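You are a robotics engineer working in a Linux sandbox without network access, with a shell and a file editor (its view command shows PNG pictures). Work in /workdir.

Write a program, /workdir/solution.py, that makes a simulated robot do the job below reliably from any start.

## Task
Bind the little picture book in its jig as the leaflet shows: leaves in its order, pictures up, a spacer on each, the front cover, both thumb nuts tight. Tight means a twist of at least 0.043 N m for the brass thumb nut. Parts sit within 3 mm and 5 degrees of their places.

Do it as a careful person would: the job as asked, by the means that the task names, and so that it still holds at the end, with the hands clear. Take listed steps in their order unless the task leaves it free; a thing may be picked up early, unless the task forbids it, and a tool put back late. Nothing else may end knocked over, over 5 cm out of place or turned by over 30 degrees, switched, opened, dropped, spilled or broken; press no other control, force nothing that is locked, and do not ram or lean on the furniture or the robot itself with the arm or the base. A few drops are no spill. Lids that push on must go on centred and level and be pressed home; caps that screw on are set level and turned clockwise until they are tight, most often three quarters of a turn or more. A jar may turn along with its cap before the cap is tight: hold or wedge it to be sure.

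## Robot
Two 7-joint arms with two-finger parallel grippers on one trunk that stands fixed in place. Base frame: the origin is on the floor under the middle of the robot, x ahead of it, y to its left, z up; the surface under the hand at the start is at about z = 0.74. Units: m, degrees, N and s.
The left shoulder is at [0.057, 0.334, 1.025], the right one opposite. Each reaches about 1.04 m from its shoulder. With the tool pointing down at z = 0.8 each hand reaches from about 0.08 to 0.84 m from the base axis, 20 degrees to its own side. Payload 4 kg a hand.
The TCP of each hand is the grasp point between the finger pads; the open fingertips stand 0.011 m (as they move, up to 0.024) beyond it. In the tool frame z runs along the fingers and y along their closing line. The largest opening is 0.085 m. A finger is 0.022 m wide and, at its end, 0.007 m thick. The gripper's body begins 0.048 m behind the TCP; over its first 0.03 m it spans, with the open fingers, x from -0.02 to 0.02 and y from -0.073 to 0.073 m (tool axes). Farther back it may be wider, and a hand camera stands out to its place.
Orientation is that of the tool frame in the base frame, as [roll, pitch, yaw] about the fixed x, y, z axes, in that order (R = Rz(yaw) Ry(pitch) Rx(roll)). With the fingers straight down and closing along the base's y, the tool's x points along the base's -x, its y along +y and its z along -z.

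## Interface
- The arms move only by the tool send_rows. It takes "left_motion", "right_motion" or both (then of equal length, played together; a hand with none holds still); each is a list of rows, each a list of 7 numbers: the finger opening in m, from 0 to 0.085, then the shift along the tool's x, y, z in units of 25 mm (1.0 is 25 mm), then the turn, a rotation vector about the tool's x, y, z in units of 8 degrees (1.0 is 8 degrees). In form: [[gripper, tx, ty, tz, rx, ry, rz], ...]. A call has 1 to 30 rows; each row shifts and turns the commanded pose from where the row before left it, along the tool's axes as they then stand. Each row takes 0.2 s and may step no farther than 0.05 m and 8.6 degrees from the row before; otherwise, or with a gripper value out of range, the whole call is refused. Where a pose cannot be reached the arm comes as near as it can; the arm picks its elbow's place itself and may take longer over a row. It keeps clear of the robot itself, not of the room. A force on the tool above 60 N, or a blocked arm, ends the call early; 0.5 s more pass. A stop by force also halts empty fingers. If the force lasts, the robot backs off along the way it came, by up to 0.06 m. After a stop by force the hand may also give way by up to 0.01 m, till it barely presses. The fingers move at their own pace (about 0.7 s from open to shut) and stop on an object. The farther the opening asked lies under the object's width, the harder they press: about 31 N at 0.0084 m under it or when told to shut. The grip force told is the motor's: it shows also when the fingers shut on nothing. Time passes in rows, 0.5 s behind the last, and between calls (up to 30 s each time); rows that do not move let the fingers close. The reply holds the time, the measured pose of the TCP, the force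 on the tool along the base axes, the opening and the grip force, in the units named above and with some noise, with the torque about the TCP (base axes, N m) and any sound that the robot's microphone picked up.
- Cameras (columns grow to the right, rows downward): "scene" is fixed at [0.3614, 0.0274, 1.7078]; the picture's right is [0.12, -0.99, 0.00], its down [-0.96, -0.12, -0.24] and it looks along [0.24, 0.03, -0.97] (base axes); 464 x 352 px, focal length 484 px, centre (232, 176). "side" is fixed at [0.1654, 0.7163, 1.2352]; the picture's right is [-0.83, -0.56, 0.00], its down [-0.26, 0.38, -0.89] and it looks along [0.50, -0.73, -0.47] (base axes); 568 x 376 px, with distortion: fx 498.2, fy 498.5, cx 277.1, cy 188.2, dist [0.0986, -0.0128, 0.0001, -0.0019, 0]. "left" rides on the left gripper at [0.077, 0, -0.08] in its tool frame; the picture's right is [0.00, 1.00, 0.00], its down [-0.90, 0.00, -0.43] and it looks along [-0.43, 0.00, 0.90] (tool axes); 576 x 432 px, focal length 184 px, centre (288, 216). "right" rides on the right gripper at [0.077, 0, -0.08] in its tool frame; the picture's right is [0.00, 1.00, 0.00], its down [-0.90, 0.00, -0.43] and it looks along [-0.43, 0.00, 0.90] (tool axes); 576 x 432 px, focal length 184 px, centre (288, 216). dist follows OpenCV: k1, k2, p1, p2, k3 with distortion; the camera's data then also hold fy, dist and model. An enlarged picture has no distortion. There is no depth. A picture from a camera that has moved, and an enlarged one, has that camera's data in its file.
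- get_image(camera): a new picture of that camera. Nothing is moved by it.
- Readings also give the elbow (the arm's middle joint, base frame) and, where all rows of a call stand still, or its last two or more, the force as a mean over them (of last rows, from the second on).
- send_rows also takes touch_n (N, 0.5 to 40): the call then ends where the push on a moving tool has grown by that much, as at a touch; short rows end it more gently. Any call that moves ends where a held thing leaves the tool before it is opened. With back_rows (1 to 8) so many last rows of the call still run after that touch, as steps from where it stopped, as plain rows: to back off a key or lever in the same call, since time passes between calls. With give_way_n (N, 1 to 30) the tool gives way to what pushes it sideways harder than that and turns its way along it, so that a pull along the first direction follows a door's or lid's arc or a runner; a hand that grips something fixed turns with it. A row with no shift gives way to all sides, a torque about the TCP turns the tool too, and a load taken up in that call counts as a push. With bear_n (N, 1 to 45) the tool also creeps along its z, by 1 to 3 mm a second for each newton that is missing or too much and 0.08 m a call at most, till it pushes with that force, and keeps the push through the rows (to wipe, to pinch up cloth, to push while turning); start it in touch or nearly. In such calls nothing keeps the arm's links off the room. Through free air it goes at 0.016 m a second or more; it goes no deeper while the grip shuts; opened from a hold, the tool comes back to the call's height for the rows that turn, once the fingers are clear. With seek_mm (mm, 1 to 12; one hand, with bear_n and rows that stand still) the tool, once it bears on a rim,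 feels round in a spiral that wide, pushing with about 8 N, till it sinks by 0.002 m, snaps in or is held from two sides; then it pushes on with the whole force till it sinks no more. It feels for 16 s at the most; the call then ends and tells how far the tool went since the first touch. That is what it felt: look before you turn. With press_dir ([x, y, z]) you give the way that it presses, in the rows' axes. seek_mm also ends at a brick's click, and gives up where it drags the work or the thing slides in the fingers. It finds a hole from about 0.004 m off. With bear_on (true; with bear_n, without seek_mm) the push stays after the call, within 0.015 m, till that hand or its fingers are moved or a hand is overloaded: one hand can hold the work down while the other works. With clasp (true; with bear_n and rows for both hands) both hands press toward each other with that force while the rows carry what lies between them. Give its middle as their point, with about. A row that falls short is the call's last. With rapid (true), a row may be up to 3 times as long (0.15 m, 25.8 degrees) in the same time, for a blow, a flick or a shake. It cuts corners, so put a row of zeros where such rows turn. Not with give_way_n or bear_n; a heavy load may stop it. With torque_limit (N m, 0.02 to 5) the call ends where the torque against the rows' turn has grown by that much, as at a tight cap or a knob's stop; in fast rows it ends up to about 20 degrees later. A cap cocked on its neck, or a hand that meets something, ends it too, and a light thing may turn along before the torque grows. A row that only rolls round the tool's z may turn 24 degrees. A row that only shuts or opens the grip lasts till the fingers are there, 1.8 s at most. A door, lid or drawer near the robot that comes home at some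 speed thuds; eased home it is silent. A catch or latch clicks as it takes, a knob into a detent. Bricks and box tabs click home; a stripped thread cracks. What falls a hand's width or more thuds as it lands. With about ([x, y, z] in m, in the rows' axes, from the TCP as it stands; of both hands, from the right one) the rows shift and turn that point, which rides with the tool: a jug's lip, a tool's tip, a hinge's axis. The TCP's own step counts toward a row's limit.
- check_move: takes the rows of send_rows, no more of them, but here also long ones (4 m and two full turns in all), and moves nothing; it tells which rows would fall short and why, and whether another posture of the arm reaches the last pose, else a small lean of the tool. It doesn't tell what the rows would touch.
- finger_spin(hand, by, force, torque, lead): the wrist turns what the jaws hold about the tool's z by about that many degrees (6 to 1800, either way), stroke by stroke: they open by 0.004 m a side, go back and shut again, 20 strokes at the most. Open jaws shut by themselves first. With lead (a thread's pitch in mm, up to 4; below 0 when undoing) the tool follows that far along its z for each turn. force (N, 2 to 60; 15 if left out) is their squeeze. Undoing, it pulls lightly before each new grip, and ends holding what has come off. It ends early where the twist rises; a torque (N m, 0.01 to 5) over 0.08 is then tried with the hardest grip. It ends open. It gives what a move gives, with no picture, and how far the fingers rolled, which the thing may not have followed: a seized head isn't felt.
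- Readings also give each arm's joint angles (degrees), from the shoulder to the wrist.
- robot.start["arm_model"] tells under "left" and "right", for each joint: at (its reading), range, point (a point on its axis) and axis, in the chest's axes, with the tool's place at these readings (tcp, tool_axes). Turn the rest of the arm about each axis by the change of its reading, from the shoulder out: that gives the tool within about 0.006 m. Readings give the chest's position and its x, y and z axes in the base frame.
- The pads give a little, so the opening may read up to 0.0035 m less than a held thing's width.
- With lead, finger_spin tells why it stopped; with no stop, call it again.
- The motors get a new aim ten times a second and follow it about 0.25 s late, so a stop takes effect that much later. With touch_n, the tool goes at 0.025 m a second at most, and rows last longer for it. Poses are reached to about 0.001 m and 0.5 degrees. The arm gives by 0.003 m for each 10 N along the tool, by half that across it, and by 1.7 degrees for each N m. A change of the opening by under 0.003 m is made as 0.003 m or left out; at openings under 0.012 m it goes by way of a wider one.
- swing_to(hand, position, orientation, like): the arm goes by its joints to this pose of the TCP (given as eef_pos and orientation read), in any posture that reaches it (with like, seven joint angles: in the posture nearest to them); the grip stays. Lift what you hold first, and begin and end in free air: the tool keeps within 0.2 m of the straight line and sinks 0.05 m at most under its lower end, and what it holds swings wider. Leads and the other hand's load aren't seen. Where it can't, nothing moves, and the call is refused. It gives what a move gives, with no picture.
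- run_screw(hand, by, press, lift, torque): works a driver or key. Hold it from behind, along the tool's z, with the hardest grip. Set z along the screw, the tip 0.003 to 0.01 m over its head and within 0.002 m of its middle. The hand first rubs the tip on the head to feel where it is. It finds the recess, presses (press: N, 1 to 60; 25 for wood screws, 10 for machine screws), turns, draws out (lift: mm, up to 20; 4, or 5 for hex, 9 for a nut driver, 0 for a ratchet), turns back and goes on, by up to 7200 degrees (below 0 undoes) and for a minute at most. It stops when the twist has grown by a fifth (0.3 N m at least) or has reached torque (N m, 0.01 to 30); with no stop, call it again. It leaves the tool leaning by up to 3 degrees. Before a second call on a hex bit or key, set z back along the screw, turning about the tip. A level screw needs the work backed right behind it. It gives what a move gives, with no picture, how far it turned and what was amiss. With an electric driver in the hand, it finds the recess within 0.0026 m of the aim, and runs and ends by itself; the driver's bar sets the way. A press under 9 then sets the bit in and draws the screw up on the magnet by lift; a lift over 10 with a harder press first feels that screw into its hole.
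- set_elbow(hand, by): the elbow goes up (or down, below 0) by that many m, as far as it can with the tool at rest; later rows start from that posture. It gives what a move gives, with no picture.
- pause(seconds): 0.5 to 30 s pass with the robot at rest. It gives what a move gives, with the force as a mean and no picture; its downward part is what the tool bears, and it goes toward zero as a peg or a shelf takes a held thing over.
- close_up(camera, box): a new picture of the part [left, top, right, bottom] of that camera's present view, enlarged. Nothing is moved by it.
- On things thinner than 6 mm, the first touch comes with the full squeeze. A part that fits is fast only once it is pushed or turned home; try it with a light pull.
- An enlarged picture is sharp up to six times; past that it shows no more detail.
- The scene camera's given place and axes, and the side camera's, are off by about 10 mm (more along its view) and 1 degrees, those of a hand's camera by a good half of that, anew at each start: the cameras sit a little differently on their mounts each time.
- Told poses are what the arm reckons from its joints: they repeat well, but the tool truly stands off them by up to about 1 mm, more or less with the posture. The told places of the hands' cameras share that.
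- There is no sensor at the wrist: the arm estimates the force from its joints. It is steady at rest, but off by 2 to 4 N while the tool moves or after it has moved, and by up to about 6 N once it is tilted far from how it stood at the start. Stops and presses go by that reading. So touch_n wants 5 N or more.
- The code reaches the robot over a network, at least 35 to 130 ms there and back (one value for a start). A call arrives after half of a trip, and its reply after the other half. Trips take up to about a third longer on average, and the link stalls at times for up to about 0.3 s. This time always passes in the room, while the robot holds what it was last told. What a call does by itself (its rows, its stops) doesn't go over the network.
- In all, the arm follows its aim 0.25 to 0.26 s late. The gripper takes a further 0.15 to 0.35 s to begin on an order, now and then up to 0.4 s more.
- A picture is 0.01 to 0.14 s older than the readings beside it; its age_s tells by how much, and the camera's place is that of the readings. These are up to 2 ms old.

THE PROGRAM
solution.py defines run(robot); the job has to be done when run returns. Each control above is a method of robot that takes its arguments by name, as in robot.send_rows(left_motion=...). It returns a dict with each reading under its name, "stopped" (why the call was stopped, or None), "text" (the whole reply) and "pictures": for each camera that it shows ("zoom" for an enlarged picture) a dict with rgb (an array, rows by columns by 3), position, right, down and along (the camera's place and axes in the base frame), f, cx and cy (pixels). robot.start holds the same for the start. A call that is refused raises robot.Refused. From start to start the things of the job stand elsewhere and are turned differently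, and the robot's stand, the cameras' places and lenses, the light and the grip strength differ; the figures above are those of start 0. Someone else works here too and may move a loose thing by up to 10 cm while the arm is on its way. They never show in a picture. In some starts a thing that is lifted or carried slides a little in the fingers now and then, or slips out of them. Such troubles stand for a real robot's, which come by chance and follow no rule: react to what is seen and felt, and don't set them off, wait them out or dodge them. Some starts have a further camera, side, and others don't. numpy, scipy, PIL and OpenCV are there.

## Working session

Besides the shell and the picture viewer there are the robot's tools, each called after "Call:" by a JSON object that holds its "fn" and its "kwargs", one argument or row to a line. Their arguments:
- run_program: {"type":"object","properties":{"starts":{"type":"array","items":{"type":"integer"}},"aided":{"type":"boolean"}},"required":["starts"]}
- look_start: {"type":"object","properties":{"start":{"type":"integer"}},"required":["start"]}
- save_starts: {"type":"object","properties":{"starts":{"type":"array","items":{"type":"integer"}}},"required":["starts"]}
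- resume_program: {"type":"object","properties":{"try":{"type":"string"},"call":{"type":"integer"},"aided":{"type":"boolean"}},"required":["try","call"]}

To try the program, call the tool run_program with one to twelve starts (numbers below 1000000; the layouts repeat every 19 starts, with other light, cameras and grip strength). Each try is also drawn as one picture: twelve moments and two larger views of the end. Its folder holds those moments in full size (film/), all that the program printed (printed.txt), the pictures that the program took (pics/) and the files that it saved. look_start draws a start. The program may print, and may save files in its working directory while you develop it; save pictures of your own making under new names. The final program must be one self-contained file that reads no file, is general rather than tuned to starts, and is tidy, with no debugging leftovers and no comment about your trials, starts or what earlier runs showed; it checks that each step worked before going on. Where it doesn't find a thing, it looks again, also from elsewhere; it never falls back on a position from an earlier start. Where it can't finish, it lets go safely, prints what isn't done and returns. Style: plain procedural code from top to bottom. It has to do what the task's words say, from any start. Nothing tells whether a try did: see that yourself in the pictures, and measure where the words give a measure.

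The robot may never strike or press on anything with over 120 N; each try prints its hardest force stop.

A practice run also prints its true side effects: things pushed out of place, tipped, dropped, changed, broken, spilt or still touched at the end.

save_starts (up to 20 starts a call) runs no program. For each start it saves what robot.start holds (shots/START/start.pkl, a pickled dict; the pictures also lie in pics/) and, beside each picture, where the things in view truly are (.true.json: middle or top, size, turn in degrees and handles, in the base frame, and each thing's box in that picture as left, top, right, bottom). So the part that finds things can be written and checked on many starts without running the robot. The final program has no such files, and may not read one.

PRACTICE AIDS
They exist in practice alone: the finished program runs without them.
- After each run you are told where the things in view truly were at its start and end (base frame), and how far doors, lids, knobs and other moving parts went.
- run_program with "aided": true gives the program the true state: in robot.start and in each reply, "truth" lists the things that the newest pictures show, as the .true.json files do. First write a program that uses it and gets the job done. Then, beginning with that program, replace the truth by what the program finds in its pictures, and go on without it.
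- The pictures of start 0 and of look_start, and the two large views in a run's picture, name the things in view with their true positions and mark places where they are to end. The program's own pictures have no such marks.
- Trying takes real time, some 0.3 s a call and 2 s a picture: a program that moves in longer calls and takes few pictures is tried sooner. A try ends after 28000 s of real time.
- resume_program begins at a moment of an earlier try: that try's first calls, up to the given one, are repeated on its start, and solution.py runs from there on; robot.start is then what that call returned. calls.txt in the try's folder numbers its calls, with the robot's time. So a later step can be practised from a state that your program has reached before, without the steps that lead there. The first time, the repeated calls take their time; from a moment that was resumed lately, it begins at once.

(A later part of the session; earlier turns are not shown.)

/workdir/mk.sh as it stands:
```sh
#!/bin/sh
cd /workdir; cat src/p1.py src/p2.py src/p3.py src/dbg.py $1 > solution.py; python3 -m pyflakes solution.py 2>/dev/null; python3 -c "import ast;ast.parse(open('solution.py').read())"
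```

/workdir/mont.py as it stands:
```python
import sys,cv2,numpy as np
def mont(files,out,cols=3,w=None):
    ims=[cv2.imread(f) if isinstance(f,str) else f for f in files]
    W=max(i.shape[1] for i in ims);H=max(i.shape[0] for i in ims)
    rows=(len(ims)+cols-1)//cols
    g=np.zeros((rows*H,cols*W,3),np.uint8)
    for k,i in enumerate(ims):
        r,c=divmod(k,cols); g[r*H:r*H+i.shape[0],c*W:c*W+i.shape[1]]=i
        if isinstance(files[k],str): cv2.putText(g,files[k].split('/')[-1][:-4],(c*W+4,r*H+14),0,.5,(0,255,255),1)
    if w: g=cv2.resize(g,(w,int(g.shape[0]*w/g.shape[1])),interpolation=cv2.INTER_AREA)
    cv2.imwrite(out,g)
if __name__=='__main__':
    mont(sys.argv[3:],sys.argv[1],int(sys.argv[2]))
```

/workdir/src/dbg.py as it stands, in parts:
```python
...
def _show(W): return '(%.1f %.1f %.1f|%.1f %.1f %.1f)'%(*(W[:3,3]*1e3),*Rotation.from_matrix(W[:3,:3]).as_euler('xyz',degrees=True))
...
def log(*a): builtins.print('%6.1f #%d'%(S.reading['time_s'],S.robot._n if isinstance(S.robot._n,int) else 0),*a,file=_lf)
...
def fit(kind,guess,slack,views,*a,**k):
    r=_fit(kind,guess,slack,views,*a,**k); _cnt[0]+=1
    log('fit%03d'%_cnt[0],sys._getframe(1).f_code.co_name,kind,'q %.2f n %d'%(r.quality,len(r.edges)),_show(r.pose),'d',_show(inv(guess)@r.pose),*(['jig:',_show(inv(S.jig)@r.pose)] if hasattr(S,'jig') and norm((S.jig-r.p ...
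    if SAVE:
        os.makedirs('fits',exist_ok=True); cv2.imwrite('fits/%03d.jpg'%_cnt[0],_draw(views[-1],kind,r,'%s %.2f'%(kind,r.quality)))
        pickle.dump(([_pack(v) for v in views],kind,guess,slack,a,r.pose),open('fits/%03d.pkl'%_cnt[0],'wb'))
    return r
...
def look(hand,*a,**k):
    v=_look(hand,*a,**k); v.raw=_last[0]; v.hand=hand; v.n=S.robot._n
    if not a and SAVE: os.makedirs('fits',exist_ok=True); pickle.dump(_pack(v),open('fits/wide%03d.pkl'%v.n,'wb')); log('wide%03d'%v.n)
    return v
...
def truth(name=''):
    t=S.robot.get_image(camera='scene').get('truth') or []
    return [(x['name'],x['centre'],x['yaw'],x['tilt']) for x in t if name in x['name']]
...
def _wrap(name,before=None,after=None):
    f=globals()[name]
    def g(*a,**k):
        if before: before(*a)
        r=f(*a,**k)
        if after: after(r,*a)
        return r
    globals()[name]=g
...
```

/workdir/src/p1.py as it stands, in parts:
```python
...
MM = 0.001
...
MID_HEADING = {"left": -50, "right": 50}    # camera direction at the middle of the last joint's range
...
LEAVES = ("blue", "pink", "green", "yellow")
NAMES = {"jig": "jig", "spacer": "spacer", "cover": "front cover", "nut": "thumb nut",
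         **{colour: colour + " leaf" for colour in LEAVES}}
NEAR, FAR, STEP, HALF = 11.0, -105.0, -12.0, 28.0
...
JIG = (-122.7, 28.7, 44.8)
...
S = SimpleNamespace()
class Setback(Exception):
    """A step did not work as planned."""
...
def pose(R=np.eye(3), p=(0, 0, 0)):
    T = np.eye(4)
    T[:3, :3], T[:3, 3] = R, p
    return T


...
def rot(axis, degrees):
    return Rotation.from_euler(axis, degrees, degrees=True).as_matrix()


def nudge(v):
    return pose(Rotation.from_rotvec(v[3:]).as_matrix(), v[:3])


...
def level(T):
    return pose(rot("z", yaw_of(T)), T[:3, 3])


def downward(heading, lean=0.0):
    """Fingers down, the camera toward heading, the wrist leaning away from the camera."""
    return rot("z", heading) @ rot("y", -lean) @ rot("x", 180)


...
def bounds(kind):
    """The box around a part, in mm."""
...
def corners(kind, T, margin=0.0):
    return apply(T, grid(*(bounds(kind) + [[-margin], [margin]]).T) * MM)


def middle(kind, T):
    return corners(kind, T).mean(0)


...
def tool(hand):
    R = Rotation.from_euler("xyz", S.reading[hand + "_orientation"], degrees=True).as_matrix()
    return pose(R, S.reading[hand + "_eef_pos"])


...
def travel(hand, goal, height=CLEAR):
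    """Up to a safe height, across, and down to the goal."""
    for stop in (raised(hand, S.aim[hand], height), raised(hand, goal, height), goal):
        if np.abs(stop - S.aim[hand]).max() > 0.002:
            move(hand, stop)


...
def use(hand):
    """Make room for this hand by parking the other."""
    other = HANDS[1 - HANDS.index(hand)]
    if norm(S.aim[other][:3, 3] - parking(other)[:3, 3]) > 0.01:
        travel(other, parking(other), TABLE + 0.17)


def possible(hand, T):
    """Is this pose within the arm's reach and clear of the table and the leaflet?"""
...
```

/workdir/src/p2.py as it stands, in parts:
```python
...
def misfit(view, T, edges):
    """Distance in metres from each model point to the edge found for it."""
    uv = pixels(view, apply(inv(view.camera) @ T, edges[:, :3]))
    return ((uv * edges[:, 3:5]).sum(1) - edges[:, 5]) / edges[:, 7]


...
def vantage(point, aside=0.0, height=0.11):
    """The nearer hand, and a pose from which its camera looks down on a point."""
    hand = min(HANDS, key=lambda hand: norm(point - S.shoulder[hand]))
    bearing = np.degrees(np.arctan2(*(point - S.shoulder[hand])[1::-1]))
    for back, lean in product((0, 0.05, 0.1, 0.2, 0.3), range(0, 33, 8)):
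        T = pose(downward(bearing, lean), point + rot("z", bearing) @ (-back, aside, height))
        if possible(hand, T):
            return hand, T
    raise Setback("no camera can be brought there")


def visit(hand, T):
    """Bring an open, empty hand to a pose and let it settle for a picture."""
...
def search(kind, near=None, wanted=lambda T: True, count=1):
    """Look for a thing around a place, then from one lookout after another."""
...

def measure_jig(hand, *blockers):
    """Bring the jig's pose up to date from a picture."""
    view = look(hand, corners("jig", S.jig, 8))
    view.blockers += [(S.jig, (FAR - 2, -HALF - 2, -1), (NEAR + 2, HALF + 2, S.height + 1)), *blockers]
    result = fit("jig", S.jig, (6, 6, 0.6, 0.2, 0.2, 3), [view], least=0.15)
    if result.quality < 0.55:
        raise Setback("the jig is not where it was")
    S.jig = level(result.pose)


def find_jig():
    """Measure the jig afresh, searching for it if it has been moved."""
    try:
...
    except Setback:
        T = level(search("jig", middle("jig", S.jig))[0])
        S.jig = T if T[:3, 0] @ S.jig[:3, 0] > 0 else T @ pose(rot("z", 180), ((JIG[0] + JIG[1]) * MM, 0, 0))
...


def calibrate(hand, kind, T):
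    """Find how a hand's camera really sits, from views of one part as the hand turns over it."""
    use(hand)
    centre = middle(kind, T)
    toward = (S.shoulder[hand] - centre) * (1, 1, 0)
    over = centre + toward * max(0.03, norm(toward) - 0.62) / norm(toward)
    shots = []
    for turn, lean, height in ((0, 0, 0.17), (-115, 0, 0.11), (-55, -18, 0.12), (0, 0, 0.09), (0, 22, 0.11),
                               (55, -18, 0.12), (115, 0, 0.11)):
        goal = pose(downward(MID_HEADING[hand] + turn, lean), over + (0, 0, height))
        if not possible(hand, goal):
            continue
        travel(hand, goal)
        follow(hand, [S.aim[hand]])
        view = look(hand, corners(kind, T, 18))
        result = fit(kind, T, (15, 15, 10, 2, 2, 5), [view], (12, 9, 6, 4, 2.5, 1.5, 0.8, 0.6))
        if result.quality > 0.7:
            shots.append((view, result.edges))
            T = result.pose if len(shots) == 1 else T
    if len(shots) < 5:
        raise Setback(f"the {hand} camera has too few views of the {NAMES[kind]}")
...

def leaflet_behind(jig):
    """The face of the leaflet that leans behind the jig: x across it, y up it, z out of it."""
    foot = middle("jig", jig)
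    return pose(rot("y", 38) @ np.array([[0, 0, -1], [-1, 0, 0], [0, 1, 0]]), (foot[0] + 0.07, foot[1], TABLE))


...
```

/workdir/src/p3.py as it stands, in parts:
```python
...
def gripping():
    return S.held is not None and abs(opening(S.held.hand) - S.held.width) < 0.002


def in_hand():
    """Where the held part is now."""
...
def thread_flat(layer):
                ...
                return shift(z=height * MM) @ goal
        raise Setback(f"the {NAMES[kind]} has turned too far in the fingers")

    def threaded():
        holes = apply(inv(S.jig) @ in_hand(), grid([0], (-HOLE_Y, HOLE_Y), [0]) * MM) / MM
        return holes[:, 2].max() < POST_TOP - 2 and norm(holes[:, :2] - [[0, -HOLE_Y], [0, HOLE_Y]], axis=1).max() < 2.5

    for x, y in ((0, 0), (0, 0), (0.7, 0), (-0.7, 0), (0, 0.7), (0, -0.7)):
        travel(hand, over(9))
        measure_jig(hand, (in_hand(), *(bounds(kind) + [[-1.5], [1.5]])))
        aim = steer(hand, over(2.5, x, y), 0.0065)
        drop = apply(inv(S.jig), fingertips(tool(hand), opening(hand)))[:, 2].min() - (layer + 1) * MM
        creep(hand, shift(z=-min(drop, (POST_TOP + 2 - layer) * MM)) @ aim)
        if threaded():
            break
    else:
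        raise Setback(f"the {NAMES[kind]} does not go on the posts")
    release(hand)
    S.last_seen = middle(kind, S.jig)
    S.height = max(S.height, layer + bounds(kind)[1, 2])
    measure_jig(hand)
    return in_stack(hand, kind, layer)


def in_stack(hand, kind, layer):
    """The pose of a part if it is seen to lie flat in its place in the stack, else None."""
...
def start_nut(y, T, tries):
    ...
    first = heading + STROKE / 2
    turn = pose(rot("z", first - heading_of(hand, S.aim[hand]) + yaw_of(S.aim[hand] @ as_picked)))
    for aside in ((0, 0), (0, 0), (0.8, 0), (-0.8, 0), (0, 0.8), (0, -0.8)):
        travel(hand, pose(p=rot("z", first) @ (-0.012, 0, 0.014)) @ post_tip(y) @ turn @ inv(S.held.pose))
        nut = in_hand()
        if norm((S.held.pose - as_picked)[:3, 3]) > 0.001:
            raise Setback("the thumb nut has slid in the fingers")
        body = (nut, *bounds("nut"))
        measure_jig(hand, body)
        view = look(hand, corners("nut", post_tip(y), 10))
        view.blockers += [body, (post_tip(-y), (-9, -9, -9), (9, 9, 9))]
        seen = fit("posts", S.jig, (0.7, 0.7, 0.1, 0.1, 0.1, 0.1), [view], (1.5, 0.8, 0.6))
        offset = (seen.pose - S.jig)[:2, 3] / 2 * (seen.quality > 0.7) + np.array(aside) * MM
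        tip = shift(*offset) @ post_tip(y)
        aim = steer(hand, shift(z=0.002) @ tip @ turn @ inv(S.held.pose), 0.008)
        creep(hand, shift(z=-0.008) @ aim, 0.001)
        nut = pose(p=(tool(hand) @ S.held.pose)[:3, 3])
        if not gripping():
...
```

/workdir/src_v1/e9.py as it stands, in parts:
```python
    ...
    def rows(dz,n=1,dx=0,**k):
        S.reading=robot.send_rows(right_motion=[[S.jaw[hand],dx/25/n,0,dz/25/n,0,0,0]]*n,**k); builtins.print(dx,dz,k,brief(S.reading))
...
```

View /workdir/v/a.png

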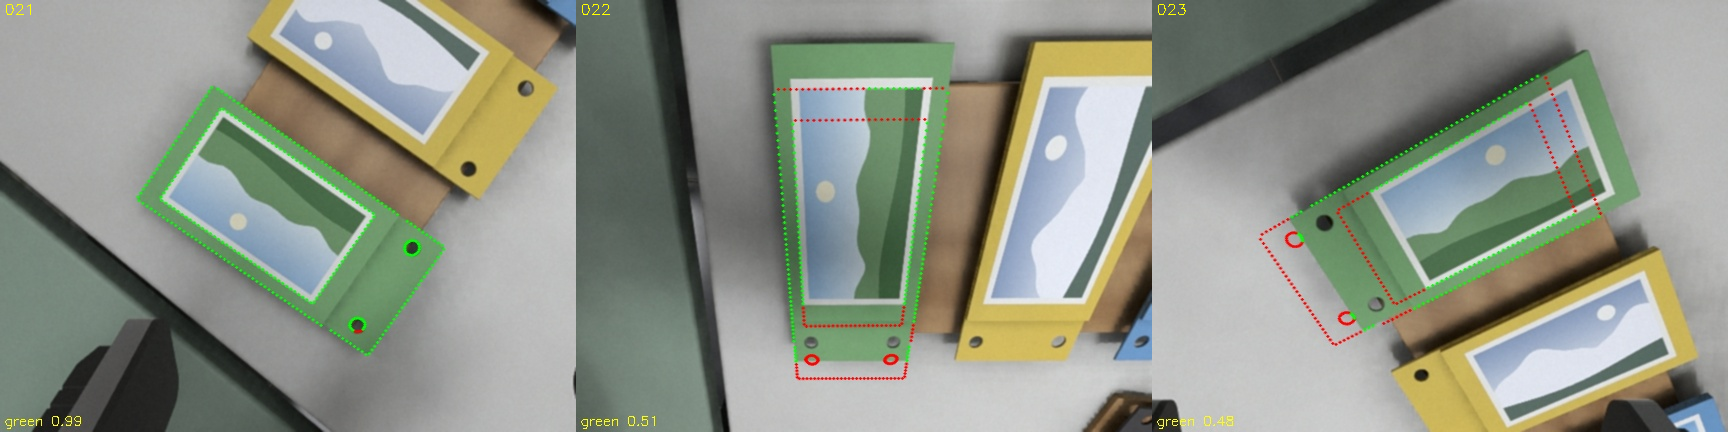

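```bash
cd /workdir && cat > ed.py <<'E'
def sub(path,a,b,n=1):
    s=open(path).read(); assert s.count(a)>=1,(path,a); open(path,'w').write(s.replace(a,b,n))
def between(path,a,b,new):
    s=open(path).read(); i=s.index(a); j=s.index(b,i); open(path,'w').write(s[:i]+new+s[j:])
p1,p2,p3,dbg='src/p1.py','src/p2.py','src/p3.py','src/dbg.py'
E
python3 - <<'E'
exec(open('/workdir/ed.py').read())
between(p2,'def measure_jig','def leaflet_behind','''def measure_jig(hand, *blockers):
    """Bring the jig's pose up to date from a picture; tells whether enough of it showed."""
    view = look(hand, corners("jig", S.jig, 8))
    view.blockers += [(S.jig, (FAR - 2, -HALF - 2, -1), (NEAR + 2, HALF + 2, S.height + 1)), *blockers]
    result = fit("jig", S.jig, (6, 6, 0.6, 0.2, 0.2, 3), [view], least=0.3)
    if result.quality > 0.55:
        S.jig = level(result.pose)
    return result.quality > 0.55


def find_jig():
    """Measure the jig afresh, searching for it if it has been moved."""
    if measure_jig(visit(*vantage(middle("jig", S.jig)))):
        return
    T = level(search("jig", middle("jig", S.jig))[0])
    T[2, 3] = S.jig[2, 3]
    S.jig = T if T[:3, 0] @ S.jig[:3, 0] > 0 else T @ pose(rot("z", 180), ((JIG[0] + JIG[1]) * MM, 0, 0))
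    measure_jig(visit(*vantage(middle("jig", S.jig))))


def calibrate(hand, kind, T):
    """Find how a hand's camera really sits, from views of one part as the hand turns over it."""
    def errors(v):
        for view, _ in shots:
            view.camera = view.told @ nudge(v[:6])
        seen = [misfit(view, T @ nudge(v[6:]), edges) / MM for view, edges in shots]
        return np.concatenate(seen + [v[:6] / np.repeat([0.006, 0.01], 3)])

    use(hand)
    centre = middle(kind, T)
    toward = (S.shoulder[hand] - centre) * (1, 1, 0)
    over = centre + toward * max(0.03, norm(toward) - 0.62) / norm(toward)
    shots, v, scatter = [], np.zeros(12), np.inf
    for turn, lean, height in ((0, 0, 0.17), (0, 22, 0.11), (55, -18, 0.12), (115, 0, 0.11), (0, 0, 0.09),
                               (-55, -18, 0.12), (-115, 0, 0.11)):
        goal = pose(downward(MID_HEADING[hand] + turn, lean), over + (0, 0, height))
        if not possible(hand, goal):
            continue
        travel(hand, goal)
        follow(hand, [S.aim[hand]])
        view = look(hand, corners(kind, T @ nudge(v[6:]), 18))
        result = fit(kind, T @ nudge(v[6:]), (15, 15, 10, 2, 2, 5), [view], (12, 9, 6, 4, 2.5, 1.5, 0.8, 0.6))
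        if result.quality > 0.7:
            shots.append((view, result.edges))
            solution = least_squares(errors, v, x_scale=0.001)
            v, scatter = solution.x, np.std(solution.fun)
            S.correction[hand] = nudge(v[:6])
    if len(shots) < 5 or scatter > 0.7:
        S.correction[hand] = np.eye(4)
        raise Setback(f"the {hand} camera's views of the {NAMES[kind]} disagree")


''')
sub(p2,'product((0, 0.05, 0.1, 0.2, 0.3), range(0, 33, 8))','product((0.06, 0.1, 0.15, 0.2, 0.3), range(0, 33, 8))')
sub(p3,'''        travel(hand, over(9))
        measure_jig(hand, (in_hand(), *(bounds(kind) + [[-1.5], [1.5]])))
''','''        for back in (0, 30, -30):
            travel(hand, over(9, back))
            if measure_jig(hand, (in_hand(), *(bounds(kind) + [[-1.5], [1.5]]))):
                break
        else:
            raise Setback("the jig is not where it was")
''')
sub(p3,'''        measure_jig(hand, body)
''','''        if not measure_jig(hand, body):
            raise Setback("the jig is not where it was")
''')
sub(p3,'''    S.height = max(S.height, layer + bounds(kind)[1, 2])
    measure_jig(hand)
    return in_stack(hand, kind, layer)''','''    S.height = max(S.height, layer + bounds(kind)[1, 2])
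    return in_stack(hand, kind, layer) if measure_jig(hand) else None''')
E
cat > src/drop.py <<'E'

# ---- harness: drop carried parts on purpose
import random
DROP_KINDS=None; DROP_P=1.0
_f2=follow; _drop=SimpleNamespace(at=None,rng=None,left=0)
def _arm(kind,*a):
    if _drop.rng is None: _drop.rng=random.Random(int(1e4*S.robot.start['right_eef_pos'][0])+SEED)
    k=kind if isinstance(kind,str) else 'nut'
    _drop.left=DROPS.get(k,DROPS.get('leaf',0) if k in LEAVES else 0)
    _drop.at=None
def follow(hand,poses,**o):
    if S.held and S.held.hand==hand and _drop.left>0 and not o and gripping() and len(poses)>3 and norm((poses[-1]-poses[0])[:2,3])>.04 and sys._getframe(3).f_code.co_name in('thread_flat','start_nut'):
        k=_drop.rng.randint(1,len(poses)); _drop.left-=1
        _f2(hand,poses[:k]) if False else None
        chain=[S.aim[hand]]+poses; rows=[]
        for i,(a,b) in enumerate(zip(chain,chain[1:])):
            d=inv(a)@b
            rows.append([float(v) for v in (S.jaw[hand]+(.012 if i>=k-3 else 0),*(d[:3,3]/.025),*(Rotation.from_matrix(d[:3,:3]).as_rotvec(degrees=True)/8))])
        S.reading=S.robot.send_rows(**{hand+'_motion':rows[:k+1]}); S.aim[hand]=tool(hand)
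        _f2(hand,[S.aim[hand]]*2)
        log('DROPPED',S.held.kind,k,len(poses),_show(tool(hand)@S.held.pose))
        w={'nut':'nut','cover':'front'}.get(S.held.kind,S.held.kind)
        log('TRUTH',[t for t in truth(w) if 'pen' not in t[0] and 'tape' not in t[0] and 'rest' not in t[0]])
        return 'the held thing left the tool (harness)'
    return _f2(hand,poses,**o)
_wrap('add_flat',_arm); _wrap('add_nut',_arm)
SEED=0; DROPS={'leaf':1,'spacer':1,'cover':1,'nut':1}
E
./mk.sh
```

```text
(no output)
```

Call:
{"fn": "run_program", "kwargs": {
  "starts": [15,10,21]
}}

```text
start 15: the program ran to its end; ended at 1071 s after 701 calls; force stops 0; side effects: none; picture: runs/022_start15/film.png
truly, at the start (base frame, m): blue picture leaf middle [0.678, 0.086, 0.756], turned -11.0 degrees; card spacer middle [0.651, -0.002, 0.755], turned -88.0 degrees; pink picture leaf middle [0.754, -0.283, 0.756], turned 10.0 degrees; card spacer middle [0.653, -0.046, 0.755], turned -88.0 degrees; green picture leaf middle [0.71, 0.243, 0.756], turned -11.0 degrees; card spacer middle [0.654, -0.09, 0.755], turned -88.0 degrees; yellow picture leaf middle [0.694, 0.164, 0.756], turned -11.0 degrees; card spacer middle [0.656, -0.134, 0.755], turned -88.0 degrees; front cover middle [0.74, -0.204, 0.756], turned 10.0 degrees; brass thumb nut middle [0.592, -0.13, 0.746], turned -169.0 degrees; brass thumb nut middle [0.638, -0.241, 0.746], turned 115.0 degrees; long leaf rest middle [0.694, 0.164, 0.747], turned -101.0 degrees; blue pen barrel middle [0.618, -0.473, 0.794], turned -90.0 degrees; red pen barrel middle [0.66, -0.473, 0.794], turned -90.0 degrees; blue tape gun middle [0.579, 0.439, 0.769], turned 10.0 degrees; red pen refill middle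 [0.618, -0.519, 0.806], turned -90.0 degrees
truly, at the end (base frame, m): blue picture leaf middle [0.76, -0.059, 0.764], turned -90.0 degrees; card spacer middle [0.758, -0.012, 0.774], turned -90.0 degrees; pink picture leaf middle [0.76, -0.059, 0.769], turned -89.0 degrees; card spacer middle [0.759, -0.012, 0.765], turned -90.0 degrees; green picture leaf middle [0.76, -0.059, 0.773], turned -90.0 degrees; card spacer middle [0.758, -0.012, 0.769], turned -89.0 degrees; yellow picture leaf middle [0.758, -0.059, 0.777], turned -90.0 degrees; card spacer middle [0.758, -0.012, 0.778], turned -89.0 degrees; front cover middle [0.758, -0.059, 0.782], turned -91.0 degrees; brass thumb nut middle [0.739, -0.012, 0.79], turned -137.0 degrees; brass thumb nut middle [0.779, -0.012, 0.791], turned -28.0 degrees; blue tape gun middle [0.579, 0.439, 0.769], turned 10.0 degrees; blue pen barrel middle [0.618, -0.473, 0.794], turned -90.0 degrees; red pen refill middle [0.618, -0.519, 0.806], turned -90.0 degrees; red pen barrel middle [0.66, -0.473, 0.794], turned -90.0 degrees; brown carton right bottom flap middle [0.46, 0.655, 0.744], turned to -0.0 degrees (shut 90.0, open 0.0)
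truly, parts that move: brown carton right bottom flap turns from 90 (shut) to 0 (open) degrees: -0 at the start, -0 to -0 on the way, -0 at the end
#119 Setback: the left hand was stopped: stopped in row 2 (left hand): the held thing left the tool; the commanded pose is now the meas
#700 The book is bound and both thumb nuts are tight.

start 10: the program ran to its end; ended at 1055 s after 687 calls; force stops 0; side effects: none; picture: runs/022_start10/film.png
truly, at the start (base frame, m): blue picture leaf middle [0.7, 0.075, 0.756], turned 5.0 degrees; card spacer middle [0.583, 0.058, 0.755], turned -93.0 degrees; pink picture leaf middle [0.702, -0.286, 0.756], turned -2.0 degrees; card spacer middle [0.58, 0.014, 0.755], turned -93.0 degrees; green picture leaf middle [0.686, 0.235, 0.756], turned 5.0 degrees; card spacer middle [0.578, -0.03, 0.755], turned -93.0 degrees; yellow picture leaf middle [0.693, 0.155, 0.756], turned 5.0 degrees; card spacer middle [0.575, -0.074, 0.755], turned -93.0 degrees; front cover middle [0.705, -0.206, 0.756], turned -2.0 degrees; brass thumb nut middle [0.556, -0.116, 0.746], turned -55.0 degrees; brass thumb nut middle [0.572, -0.169, 0.746], turned 90.0 degrees; spacer rest middle [0.579, -0.008, 0.747], turned -93.0 degrees; long leaf rest middle [0.693, 0.155, 0.747], turned -85.0 degrees; short leaf rest middle [0.704, -0.246, 0.747], turned -92.0 degrees; blue pen barrel middle [0.568, -0.473, 0.794], turned -90.0 degrees; red pen barrel middle [0.61, -0.473, 0.794], turned -90.0 degrees
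truly, at the end (base frame, m): blue picture leaf middle [0.711, -0.059, 0.764], turned -88.0 degrees; card spacer middle [0.71, -0.012, 0.778], turned -89.0 degrees; pink picture leaf middle [0.711, -0.059, 0.769], turned -88.0 degrees; card spacer middle [0.71, -0.012, 0.774], turned -89.0 degrees; green picture leaf middle [0.711, -0.059, 0.773], turned -89.0 degrees; card spacer middle [0.71, -0.012, 0.769], turned -88.0 degrees; yellow picture leaf middle [0.71, -0.059, 0.777], turned -89.0 degrees; card spacer middle [0.71, -0.012, 0.765], turned -88.0 degrees; front cover middle [0.71, -0.059, 0.782], turned -89.0 degrees; brass thumb nut middle [0.69, -0.012, 0.79], turned -23.0 degrees; brass thumb nut middle [0.73, -0.012, 0.79], turned 113.0 degrees; blue pen barrel middle [0.568, -0.473, 0.794], turned -90.0 degrees; blue tape gun middle [0.529, 0.439, 0.769], turned 10.0 degrees; red pen refill middle [0.568, -0.519, 0.806], turned -90.0 degrees; red pen barrel middle [0.61, -0.473, 0.794], turned -90.0 degrees; black pen refill middle [0.61, -0.519, 0.806], turned -90.0 degrees
#686 The book is bound and both thumb nuts are tight.

start 21: the program ran to its end; ended at 530 s after 641 calls; force stops 0; side effects: none; picture: runs/022_start21/film.png
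truly, at the start (base frame, m): blue picture leaf middle [0.648, 0.127, 0.756], turned 18.0 degrees; card spacer middle [0.539, 0.058, 0.755], turned -90.0 degrees; pink picture leaf middle [0.655, -0.213, 0.756], turned 4.0 degrees; card spacer middle [0.539, 0.014, 0.755], turned -90.0 degrees; green picture leaf middle [0.599, 0.28, 0.756], turned 18.0 degrees; card spacer middle [0.539, -0.03, 0.755], turned -90.0 degrees; yellow picture leaf middle [0.623, 0.204, 0.756], turned 18.0 degrees; card spacer middle [0.538, -0.074, 0.755], turned -90.0 degrees; front cover middle [0.65, -0.133, 0.756], turned 4.0 degrees; brass thumb nut middle [0.48, -0.074, 0.746], turned -90.0 degrees; brass thumb nut middle [0.649, -0.271, 0.746], turned 79.0 degrees; short leaf rest middle [0.653, -0.173, 0.747], turned -86.0 degrees; blue pen barrel middle [0.518, -0.423, 0.794], turned -90.0 degrees; spacer rest middle [0.539, -0.008, 0.747], turned -90.0 degrees; red pen barrel middle [0.56, -0.423, 0.794], turned -90.0 degrees; purple pen barrel middle [0.602, -0.423, 0.794], turned -90.0 degrees
truly, at the end (base frame, m): blue picture leaf middle [0.661, -0.01, 0.78], turned 90.0 degrees; card spacer middle [0.539, 0.058, 0.755], turned -90.0 degrees; pink picture leaf middle [0.655, -0.213, 0.756], turned 4.0 degrees; card spacer middle [0.539, 0.014, 0.755], turned -90.0 degrees; green picture leaf middle [0.599, 0.28, 0.756], turned 18.0 degrees; card spacer middle [0.539, -0.03, 0.755], turned -90.0 degrees; yellow picture leaf middle [0.623, 0.204, 0.756], turned 18.0 degrees; card spacer middle [0.538, -0.074, 0.755], turned -90.0 degrees; front cover middle [0.65, -0.133, 0.756], turned 4.0 degrees; brass thumb nut middle [0.48, -0.074, 0.746], turned -90.0 degrees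; brass thumb nut middle [0.649, -0.271, 0.746], turned 79.0 degrees; blue pen barrel middle [0.518, -0.423, 0.794], turned -90.0 degrees; red pen refill middle [0.518, -0.469, 0.806], turned -90.0 degrees; blue tape gun middle [0.479, 0.489, 0.769], turned 10.0 degrees; red pen barrel middle [0.56, -0.423, 0.794], turned -90.0 degrees; black pen refill middle [0.56, -0.469, 0.806], turned -90.0 degrees
#127 Setback: the left hand was stopped: stopped in row 2 (left hand): the held thing left the tool; the commanded pose is now the meas
#640 Not finished: the leaves and spacers, the front cover, the thumb nuts (the blue leaf could not be put in its place).
```

```bash
cd /workdir && grep -v " mv " runs/022_start21/log.txt | cut -c1-190 | grep -n "jig\|posts\|PRINT\|PLAN" | head -40
```

```text
2:  14.8 #9 fit001 spot jig q 0.93 n 221 (660.9 36.3 745.9|1.8 -0.6 90.6) d (2.8 -9.9 -16.1|1.8 -0.6 0.6)
3:  14.8 #9 fit002 spot posts q 0.35 n 29 (660.8 36.8 746.0|1.8 -0.6 90.6) d (0.5 0.2 0.1|-0.0 0.0 -0.0)
4:  14.8 #10 fit003 spot jig q 0.94 n 223 (661.9 -57.7 745.0|-1.8 0.5 -89.4) d (-2.8 10.9 -17.0|-1.8 0.5 0.6)
5:  14.8 #10 fit004 spot posts q 0.19 n 16 (662.3 -57.7 745.3|-1.8 0.5 -89.4) d (-0.0 0.4 0.2|-0.0 -0.0 0.0)
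45:  98.6 #83 fit035 spot jig q 0.89 n 212 (659.9 37.3 761.8|1.5 -0.5 90.7) d (0.8 -1.4 -0.2|1.5 -0.5 0.7)
46:  98.6 #83 fit036 spot posts q 0.22 n 18 (659.8 37.6 761.9|1.5 -0.5 90.7) d (0.3 0.0 0.1|-0.0 0.0 0.0) jig: (1.4 1.6 15.9|-0.3 0.1 0.1)
47:  98.6 #84 fit037 spot jig q 0.90 n 215 (661.0 -56.7 760.9|-1.5 0.5 -89.3) d (-0.8 2.5 -1.1|-1.5 0.5 0.7)
48:  98.6 #84 fit038 spot posts q 0.20 n 17 (661.4 -56.8 761.1|-1.5 0.5 -89.3) d (0.0 0.4 0.3|-0.0 0.0 -0.0)
96:  98.6 #110 PLAN blue (-24, 0, 0) left (-24.5 0.0 17.5|180.0 -2.0 0.0) True
99: 125.0 #124 fit079 in_hand blue q 1.00 n 175 (661.3 -56.1 799.7|0.0 -0.0 -89.5) d (0.0 -0.0 0.1|-0.2 -0.1 -0.0) jig: (-0.6 0.3 38.8|0.0 -0.0 -0.2)
100: 125.0 #125 fit080 measure_jig jig q 0.99 n 94 (659.8 -56.7 761.4|-0.0 -0.0 -90.0) d (-0.1 -1.3 0.5|-0.0 -0.0 -0.7)
101: 126.6 #127 PRINT Setback: the left hand was stopped: stopped in row 2 (left hand): the held thing left the tool; the commanded pose is now the measured one
103: 140.3 #135 fit081 measure_jig jig q 1.00 n 238 (660.3 -56.3 761.7|-0.0 -0.0 -89.7) d (-0.3 0.6 0.3|-0.0 -0.0 0.3)
104: 141.9 #138 fit082 in_stack blue q 0.35 n 105 (660.3 -55.7 765.5|-0.0 2.8 -90.4) d (-0.7 0.0 3.8|-0.0 2.8 -0.7) jig: (-0.7 0.0 3.8|-0.0 2.8 -0.7)
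106: 143.5 #142 fit083 spot blue q 0.41 n 138 (660.2 -53.1 766.1|0.1 0.3 -90.3) d (1.6 0.2 14.6|0.1 0.3 -0.3) jig: (-3.2 -0.1 4.4|0.1 0.3 -0.6)
107: 143.5 #142 fit084 spot blue q 0.96 n 323 (660.2 -53.0 764.9|-0.0 16.5 -89.8) d (1.5 0.2 13.4|-0.0 16.5 0.2) jig: (-3.3 -0.1 3.2|-0.0 16.5 -0.1)
108: 145.8 #145 fit085 examine blue q 1.00 n 306 (660.5 -53.0 765.0|0.1 16.5 -89.8) d (-0.0 0.4 0.1|0.1 0.0 0.0) jig: (-3.3 0.2 3.3|0.1 16.5 -0.1)
109: 147.8 #148 fit086 examine blue q 1.00 n 611 (660.6 -53.0 765.0|-0.2 16.5 -89.8) d (0.0 0.0 0.0|-0.2 0.0 0.0) jig: (-3.3 0.3 3.3|-0.2 16.5 -0.1)
110: 150.3 #151 fit087 examine blue q 0.84 n 775 (660.5 -53.1 765.0|-0.4 16.5 -89.8) d (0.1 -0.1 0.0|-0.2 -0.0 -0.0) jig: (-3.2 0.2 3.3|-0.4 16.5 -0.1)
111: 150.3 #151 PLAN blue (-24, 0, 0) right (-24.0 -0.0 17.3|180.0 0.0 180.0) True
112: 153.0 #153 fit088 pick_flat blue q 1.00 n 308 (659.6 -53.0 764.6|-0.1 16.2 -89.7) d (0.0 -0.9 -0.5|0.3 -0.3 0.1) jig: (-3.3 -0.7 2.9|-0.1 16.2 -0.0)
113: 158.8 #159 fit089 in_hand blue q 1.00 n 273 (660.1 -51.8 785.1|0.0 16.1 -89.8) d (-0.4 0.1 0.3|0.2 -0.1 0.0) jig: (-4.5 -0.2 23.4|0.0 16.1 -0.1)
114: 161.7 #163 fit090 in_hand blue q 0.93 n 277 (660.5 -56.3 800.2|-0.3 0.2 -89.9) d (0.1 0.0 0.1|-0.1 -0.0 -0.0) jig: (-0.1 0.2 38.4|-0.3 0.2 -0.2)
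115: 161.7 #164 fit091 measure_jig jig q 1.00 n 154 (659.7 -55.9 761.5|0.0 -0.1 -89.7) d (-0.4 -0.6 -0.3|0.0 -0.1 -0.0)
116: 166.8 #168 fit092 in_hand blue q 0.17 n 45 (660.9 -53.4 770.5|0.2 4.9 -89.3) d (-0.9 0.1 0.7|-0.0 4.5 0.3) jig: (-2.5 1.2 9.0|0.2 4.9 0.4)
117: 166.8 #168 fit093 in_hand blue q 0.96 n 262 (660.8 -53.2 764.9|-0.2 15.9 -89.4) d (-1.1 0.0 -4.9|-0.4 15.4 0.1) jig: (-2.7 1.1 3.4|-0.2 15.9 0.3)
118: 169.9 #172 fit094 in_hand blue q 1.00 n 298 (658.9 -57.2 799.7|-0.2 -0.2 -90.0) d (0.0 0.0 -0.2|0.0 0.1 0.0) jig: (1.3 -0.8 38.2|-0.2 -0.2 -0.3)
119: 169.9 #173 fit095 measure_jig jig q 1.00 n 73 (659.8 -56.2 761.3|0.0 -0.0 -89.7) d (0.3 0.1 -0.1|0.0 -0.0 0.0)
120: 174.3 #177 fit096 in_hand blue q 0.00 n 0 (660.1 -56.5 769.2|-0.3 0.0 -90.0) d (-0.0 -0.0 0.0|-0.0 0.0 0.0) jig: (0.4 0.4 7.9|-0.3 0.0 -0.3)
121: 174.3 #177 fit097 in_hand blue q 0.98 n 249 (660.2 -55.6 765.1|-0.1 15.5 -89.9) d (-0.9 0.0 -4.1|0.2 15.5 0.1) jig: (-0.6 0.4 3.8|-0.1 15.5 -0.2)
122: 177.1 #180 fit098 measure_jig jig q 0.97 n 230 (659.8 -56.3 761.4|-0.0 -0.2 -89.7) d (0.2 0.0 0.1|-0.0 -0.2 -0.0)
123: 177.1 #181 fit099 in_stack blue q 0.27 n 79 (660.2 -55.6 762.9|-2.2 3.6 -92.7) d (-0.7 0.5 1.5|-2.2 3.6 -3.0) jig: (-0.7 0.5 1.5|-2.2 3.6 -3.0)
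124: 180.6 #184 fit100 measure_jig jig q 1.00 n 238 (660.3 -56.8 761.6|-0.0 -0.0 -89.7) d (0.4 0.5 0.2|-0.0 -0.0 -0.0)
125: 182.2 #187 fit101 in_stack blue q 0.38 n 114 (660.1 -56.6 766.1|-0.3 2.8 -90.2) d (-0.2 -0.2 4.5|-0.3 2.8 -0.5) jig: (-0.2 -0.2 4.5|-0.3 2.8 -0.5)
127: 183.7 #191 fit102 spot blue q 0.25 n 84 (660.5 -54.4 752.8|0.2 0.1 -90.7) d (-0.1 -1.0 1.3|0.2 0.1 -0.7) jig: (-2.3 0.2 -8.8|0.2 0.1 -1.0)
128: 183.7 #191 fit103 spot blue q 0.44 n 150 (660.2 -56.9 761.4|6.1 6.6 -90.5) d (2.4 -1.3 9.9|6.1 6.6 -0.5) jig: (0.2 -0.1 -0.2|6.1 6.6 -0.8)
131: 183.7 #193 fit106 spot blue q 0.11 n 36 (660.6 -52.5 751.8|0.0 -0.0 89.9) d (-0.5 -0.6 0.3|0.0 -0.0 -0.1) jig: (-4.3 0.3 -9.8|0.0 -0.0 179.6)
132: 183.7 #193 fit107 spot blue q 0.12 n 41 (660.0 -49.5 766.4|1.7 -9.6 89.4) d (2.5 -0.0 14.9|1.7 -9.6 -0.6) jig: (-7.2 -0.2 4.8|1.7 -9.6 179.1)
135: 183.7 #195 fit110 spot blue q 0.09 n 30 (648.4 -56.4 762.3|0.1 -0.0 -84.0) d (0.8 1.4 10.8|0.1 -0.0 -0.0) jig: (-0.4 -11.9 0.7|0.1 -0.0 5.7)
136: 183.7 #195 fit111 spot blue q 0.20 n 69 (648.2 -56.9 763.6|6.7 15.6 -86.1) d (1.3 1.2 12.1|6.7 15.6 -2.1) jig: (0.1 -12.1 2.0|6.7 15.6 3.6)
```

```bash
cd /workdir && for s in 15 10; do grep "SPIN\|NUT\|SOUND\|PRINT\|PLAN nut" runs/022_start$s/log.txt | cut -c1-130; done
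```

```text
 122.4 #119 PRINT Setback: the left hand was stopped: stopped in row 2 (left hand): the held thing left the tool; the commanded po
 393.8 #364 PLAN nut ('right', 20, 27, [0, 45, -45, 90, -90, 135])
 426.0 #388 NUT gap 6.91
 486.4 #416 NUT gap 4.91
 543.6 #444 NUT gap 3.98
 599.6 #472 NUT gap 3.62
 646.8 #495 NUT gap 1.45
 679.9 #507 SPIN 2.0 2 the twist at the wrist rose to the torque asked for
 687.9 #513 NUT gap 1.23
 703.5 #516 SPIN 2.0 2 the twist at the wrist rose to the torque asked for
 707.0 #519 PLAN nut ('right', 30, 18, [45, 0, 90, -45, 135, -90])
 736.2 #543 NUT gap 5.42
 793.4 #571 NUT gap 4.17
 850.8 #599 NUT gap 3.52
 896.8 #622 NUT gap 2.21
 925.2 #634 SPIN 12.0 1 None
 933.1 #640 NUT gap 1.22
 960.6 #652 SPIN 12.0 1 None
 968.9 #658 NUT gap 1.49
 995.9 #670 SPIN 12.0 1 None
1004.4 #676 NUT gap 0.69
1037.5 #688 SPIN 1.0 2 the twist at the wrist rose to the torque asked for
1046.0 #694 NUT gap 1.32
1061.2 #697 SPIN 2.0 2 the twist at the wrist rose to the torque asked for
1064.6 #700 PRINT The book is bound and both thumb nuts are tight.
 408.8 #407 PLAN nut ('right', 30, 15, [45, 0, 90, -45, 135, -90])
 437.0 #431 NUT gap 5.85
 492.9 #459 NUT gap 5.58
 551.0 #487 NUT gap 3.81
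 608.0 #515 NUT gap 2.57
 634.9 #527 SPIN 12.0 1 None
 643.6 #533 NUT gap 1.80
 671.7 #545 SPIN 12.0 1 None
 680.4 #551 NUT gap 1.74
 707.3 #563 SPIN 12.0 1 None
 715.4 #569 NUT gap 1.15
 748.5 #581 SPIN 1.0 2 the twist at the wrist rose to the torque asked for
 756.4 #587 NUT gap 0.80
 770.7 #590 SPIN 1.0 2 the twist at the wrist rose to the torque asked for
 776.2 #596 PLAN nut ('right', 50, 0, [50])
 782.3 #601 NUT gap None
 808.4 #629 PLAN nut ('right', 50, 0, [45, 90, 0, 135, -45, -90])
 835.8 #653 NUT gap 5.23
 887.9 #656 SPIN 720.0 5 None
 900.1 #662 NUT gap 3.97
 952.5 #665 SPIN 720.0 5 None
 964.6 #671 NUT gap 2.76
1022.5 #674 SPIN 611.0 6 the twist at the wrist rose to the torque asked for
1031.2 #680 NUT gap 1.48
1045.6 #683 SPIN 3.0 2 the twist at the wrist rose to the torque asked for
1049.0 #686 PRINT The book is bound and both thumb nuts are tight.
```

```bash
cd /workdir && awk -F'#' '{split($2,a," "); if((a[1]>=364&&a[1]<=386)||(a[1]>=494&&a[1]<=520)) print}' runs/022_start15/log.txt | cut -c1-170; echo; awk -F'#' '{split($2,a," "); if((a[1]>=407&&a[1]<=426)||(a[1]>=629&&a[1]<=648)) print}' runs/022_start10/log.txt | grep "mv" | cut -c1-80 | awk 'NR%3==0'
```

```text
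 393.8 #364 fit154 in_stack cover q 0.98 n 268 (759.9 -12.9 779.9|0.1 -0.0 90.6) d (0.4 0.2 0.3|0.1 -0.0 0.4) jig: (0.4 0.2 18.3|0.1 -0.0 0.4)
 393.8 #364 STATE s9
 393.8 #364 STEP -20.0 []
 393.8 #364 PLAN nut ('right', 20, 27, [0, 45, -45, 90, -90, 135])
 397.9 #365   mv r 15 (630.6 -243.8 828.2|179.8 -27.1 -0.3) err [-0.49 -0.37  0.14] F [0.1, 0.2, 0.1] w 0.026 0.0  
 398.8 #366   mv r 1 (630.7 -242.8 804.9|179.8 -27.1 -0.2) err [-0.39  0.63  0.64] F [0.0, 0.5, 0.0] w 0.026 0.1  
 398.8 #367 fit155 start_nut nut q 0.90 n 65 (637.9 -241.9 740.0|0.0 -0.0 0.0) d (-1.4 1.5 0.0|0.0 -0.0 0.0)
 399.7 #368   mv r 1 (629.3 -242.3 791.4|179.7 -26.9 0.3) err [-0.38 -0.36  0.12] F [-0.9, -0.9, 1.4] w 0.026 0.1  
 400.8 #369   mv r 3 (629.4 -241.8 783.1|179.8 -26.9 0.3) err [-0.28  0.14 -0.18] F [-0.8, 1.1, 2.5] w 0.026 0.0  
 402.4 #370   mv r 5 (629.9 -241.7 769.2|179.8 -26.9 0.3) err [-0.03  0.37 -0.25] F [-0.7, -0.3, 3.0] w 0.026 0.1 {'touch_n': 6} 
 403.9 #371   mv r 2 (630.0 -241.7 769.5|179.8 -26.9 0.3) err [0.07 0.33 0.08] F [-0.8, -0.2, 2.9] w 0.0137 17.4  
 405.1 #372   mv r 3 (629.6 -241.9 789.6|179.8 -26.9 0.3) err [-0.33  0.1   0.17] F [0.3, 0.1, 2.3] w 0.0137 17.4  
 405.1 #373 fit156 in_hand nut q 0.73 n 19 (637.2 -242.4 759.6|-0.0 -0.0 -0.0) d (-0.3 0.1 0.0|0.0 -0.0 0.0)
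 406.9 #374   mv r 2 (630.0 -241.8 830.3|179.7 -26.9 0.3) err [ 0.1   0.19 -1.19] F [-0.2, 2.3, 0.5] w 0.0137 17.7  
 410.2 #375   mv r 10 (773.2 -31.9 835.7|179.7 -26.9 68.0) err [ 0.47 -0.43  1.32] F [2.0, -0.1, 1.4] w 0.0137 17.9  
 410.2 #376 fit157 in_hand nut q 0.58 n 15 (776.1 -24.8 806.1|-0.0 -0.0 67.7) d (-0.0 0.0 0.0|-0.0 -0.0 0.0) jig: (-11.5 -15.9 44.5|-0.0 -0.0 -22.4)
 410.2 #377 fit158 measure_jig jig q 1.00 n 91 (760.1 -12.6 761.7|0.0 -0.0 90.1) d (0.7 -0.0 0.1|0.0 -0.0 -0.0)
 410.2 #378 fit159 start_nut posts q 1.00 n 38 (759.6 -12.8 761.7|-0.0 -0.0 90.1) d (-0.3 0.6 0.0|-0.0 -0.0 -0.0) jig: (-0.3 0.6 0.0|-0.0 -0.0 -0.0)
 411.4 #379   mv r 1 (777.7 -20.7 830.6|179.8 -26.9 68.0) err [ 0.7  -0.95  0.16] F [0.0, 0.5, 3.3] w 0.0137 17.3  
 412.5 #380   mv r 3 (777.3 -21.0 822.2|179.8 -26.8 68.0) err [ 0.3  -1.25 -0.24] F [0.0, -0.9, 3.2] w 0.0137 17.4  
 414.7 #381   mv r 8 (777.6 -19.8 818.1|179.6 -26.9 68.0) err [ 0.86 -1.18  3.44] F [0.2, -2.8, 7.3] w 0.0137 17.3 {'touch_n': 6} 
 415.4 #382   mv r 1 (777.7 -20.1 818.2|179.7 -26.9 68.0) err [ 0.1 -0.3  0.1] F [1.1, -1.0, 4.3] w 0.0137 17.2  
 419.3 #383   mv r 16 (774.6 -9.6 819.3|179.7 -26.8 -28.2) err [ 0.43 -0.26  1.69] F [-2.8, -1.1, 1.8] w 0.0132 17.5  
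 421.4 #384   mv r 2 (774.7 -9.6 819.4|179.7 -26.8 -28.2) err [ 0.49 -0.23  1.62] F [-2.1, -0.9, 1.6] w 0.024 0.0  
 422.1 #385   mv r 1 (774.6 -9.4 818.2|179.7 -26.8 -27.7) err [0.35 0.01 0.26] F [-1.8, -0.6, 1.2] w 0.024 0.0  
 646.8 #494   mv r 17 (776.8 -22.7 817.3|-180.0 -27.0 68.0) err [ 0.12 -0.05 -2.07] F [0.9, 0.3, 1.1] w 0.0236 0.0  
 646.8 #495 fit164 nut_on_post nut q 0.60 n 86 (780.4 -11.9 785.1|0.0 -0.0 -0.0) d (0.5 1.4 -0.8|0.0 -0.0 -0.0) jig: (0.7 -20.2 23.5|0.0 -0.0 -90.1)
 646.8 #495 NUT gap 1.45
 647.7 #496   mv r 1 (777.7 -19.1 811.5|-180.0 -26.9 67.9) err [ 0.4   0.42 -2.39] F [2.3, -0.4, 4.0] w 0.0236 0.1  
 649.0 #497   mv r 2 (777.4 -19.0 812.8|179.9 -27.0 68.0) err [ 0.06  0.48 -0.85] F [1.4, -1.2, 5.3] w 0.0132 18.1  
 652.8 #498   mv r 16 (772.8 -8.8 812.7|-179.9 -27.3 -28.4) err [-0.4  -0.73 -0.86] F [0.6, -2.9, 3.2] w 0.0132 17.2  
 654.1 #499   mv r 2 (772.1 -7.3 812.1|180.0 -27.2 -28.3) err [-1.06  0.84 -1.38] F [-0.3, -0.1, 2.1] w 0.024 0.1  
 657.9 #500   mv r 16 (775.2 -19.2 812.2|-180.0 -27.2 68.0) err [-2.15  0.38 -1.14] F [1.4, 1.4, 2.2] w 0.024 0.0  
 658.7 #501   mv r 1 (776.1 -19.6 813.0|179.9 -27.2 67.9) err [-1.2  -0.08 -0.67] F [1.1, 1.6, 1.8] w 0.024 0.0  
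 660.0 #502   mv r 2 (776.2 -19.9 812.8|179.9 -27.2 67.9) err [-0.98 -0.37 -0.81] F [1.0, 1.4, 2.1] w 0.0139 17.7  
 663.8 #503   mv r 16 (772.4 -8.4 813.1|179.8 -26.9 -28.3) err [-0.69 -0.61 -0.43] F [-0.9, -2.7, 1.8] w 0.0139 18.1  
 665.1 #504   mv r 2 (772.4 -7.6 813.2|179.8 -26.9 -27.8) err [-0.62  0.25 -0.28] F [-0.2, -0.6, 2.1] w 0.024 0.1  
 667.5 #505   mv r 9 (770.8 -13.1 813.1|179.8 -27.2 20.2) err [-1.61  1.6  -0.36] F [1.2, 0.4, 2.7] w 0.024 0.0  
 668.4 #506   mv r 1 (771.9 -15.1 813.5|179.9 -27.2 20.0) err [-0.75 -0.4   0.04] F [1.8, 0.3, 2.7] w 0.024 0.1  
 679.9 #507 SPIN 2.0 2 the twist at the wrist rose to the torque asked for
 680.9 #508   mv r 2 (772.0 -15.6 813.9|-175.8 -26.7 10.3) err [0. 0. 0.] F [0.8, 2.1, 3.6] w 0.0244 0.1  
 681.8 #509   mv r 1 (772.3 -15.9 814.2|-179.4 -26.9 18.0) err [ 0.3 -0.3  0.3] F [0.9, 1.1, 1.5] w 0.0244 0.1  
 684.0 #510   mv r 8 (772.5 -7.9 813.4|-179.2 -27.2 -28.3) err [ 0.58  0.5  -0.53] F [-0.3, 0.6, 1.9] w 0.0244 0.0  
 687.9 #512   mv r 16 (778.0 -20.3 813.0|-179.5 -26.9 67.9) err [ 0.25  0.32 -0.88] F [0.9, 1.1, 1.9] w 0.0244 0.1  
 687.9 #513 fit165 nut_on_post nut q 0.82 n 118 (779.5 -11.9 784.9|0.0 0.0 -0.0) d (-0.9 0.0 0.7|0.0 0.0 -0.0) jig: (0.7 -19.3 23.2|0.0 0.0 -90.1)
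 687.9 #513 NUT gap 1.23
 690.9 #514   mv r 8 (771.6 -16.5 812.1|-179.6 -27.0 19.8) err [-0.24 -0.05 -1.69] F [0.2, -0.1, 2.3] w 0.0244 0.1  
 691.6 #515   mv r 1 (772.6 -14.6 811.9|179.8 -27.0 20.1) err [ 0.89  0.08 -1.03] F [0.5, 0.2, 2.4] w 0.0244 0.0  
 703.5 #516 SPIN 2.0 2 the twist at the wrist rose to the torque asked for
 704.9 #517   mv r 2 (773.2 -15.5 812.4|-176.3 -27.1 9.9) err [0. 0. 0.] F [1.0, -1.1, 1.8] w 0.0248 0.0  
 705.9 #518   mv r 2 (773.2 -15.8 812.6|179.2 -27.3 19.7) err [ 0.  -0.3  0.2] F [-1.3, -0.1, 3.4] w 0.0248 0.0  
 707.0 #519   mv r 3 (773.1 -15.7 838.2|179.3 -27.4 19.5) err [-0.1  -0.17  0.01] F [1.3, 0.3, 1.4] w 0.0248 0.1  
 707.0 #519 STATE s10
 707.0 #519 STEP 20.0 [-20.0]
 707.0 #519 PLAN nut ('right', 30, 18, [45, 0, 90, -45, 135, -90])
 709.8 #520   mv r 9 (588.5 -136.0 827.4|179.8 -18.1 45.1) err [-0.56 -0.86 -0.48] F [2.2, 0.1, 1.9] w 0.0248 0.0  

 413.0 #411   mv r 1 (567.6 -171.5 790.7|180.0 -14.8 45.0) err [-0.67  0.64 -0.2
 417.3 #414   mv r 2 (568.4 -171.8 769.3|179.9 -15.2 45.0) err [-0.25  0.33 -0.0
 421.8 #418   mv r 8 (725.7 -28.2 833.0|179.7 -15.6 77.9) err [-0.62  1.   -0.77
 426.3 #424   mv r 8 (728.9 -17.3 818.5|180.0 -15.3 78.2) err [0.41 0.09 4.2 ] F
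 810.4 #630   mv r 4 (556.4 -116.2 825.3|180.0 -0.1 45.1) err [ 0.39 -0.2  -0.34
 813.2 #634   mv r 3 (556.4 -116.2 782.1|180.0 -0.1 45.1) err [ 0.37 -0.61  0.34
 817.8 #637   mv r 3 (556.1 -115.8 787.4|180.0 0.0 45.1) err [ 0.34 -0.63 -0.02]
 821.8 #644   mv r 1 (690.1 -14.8 827.1|-179.9 0.0 97.7) err [ 0.51 -0.87 -0.14]
 825.9 #647   mv r 1 (690.2 -14.4 816.0|-179.9 -0.1 97.8) err [ 0.3 -0.3  0.1] F
```

```bash
cd /workdir && d=runs/022_start21/fits; python3 mont.py v/a.png 2 $d/035.jpg $d/036.jpg $d/038.jpg $d/081.jpg
```

```text
(no output)
```

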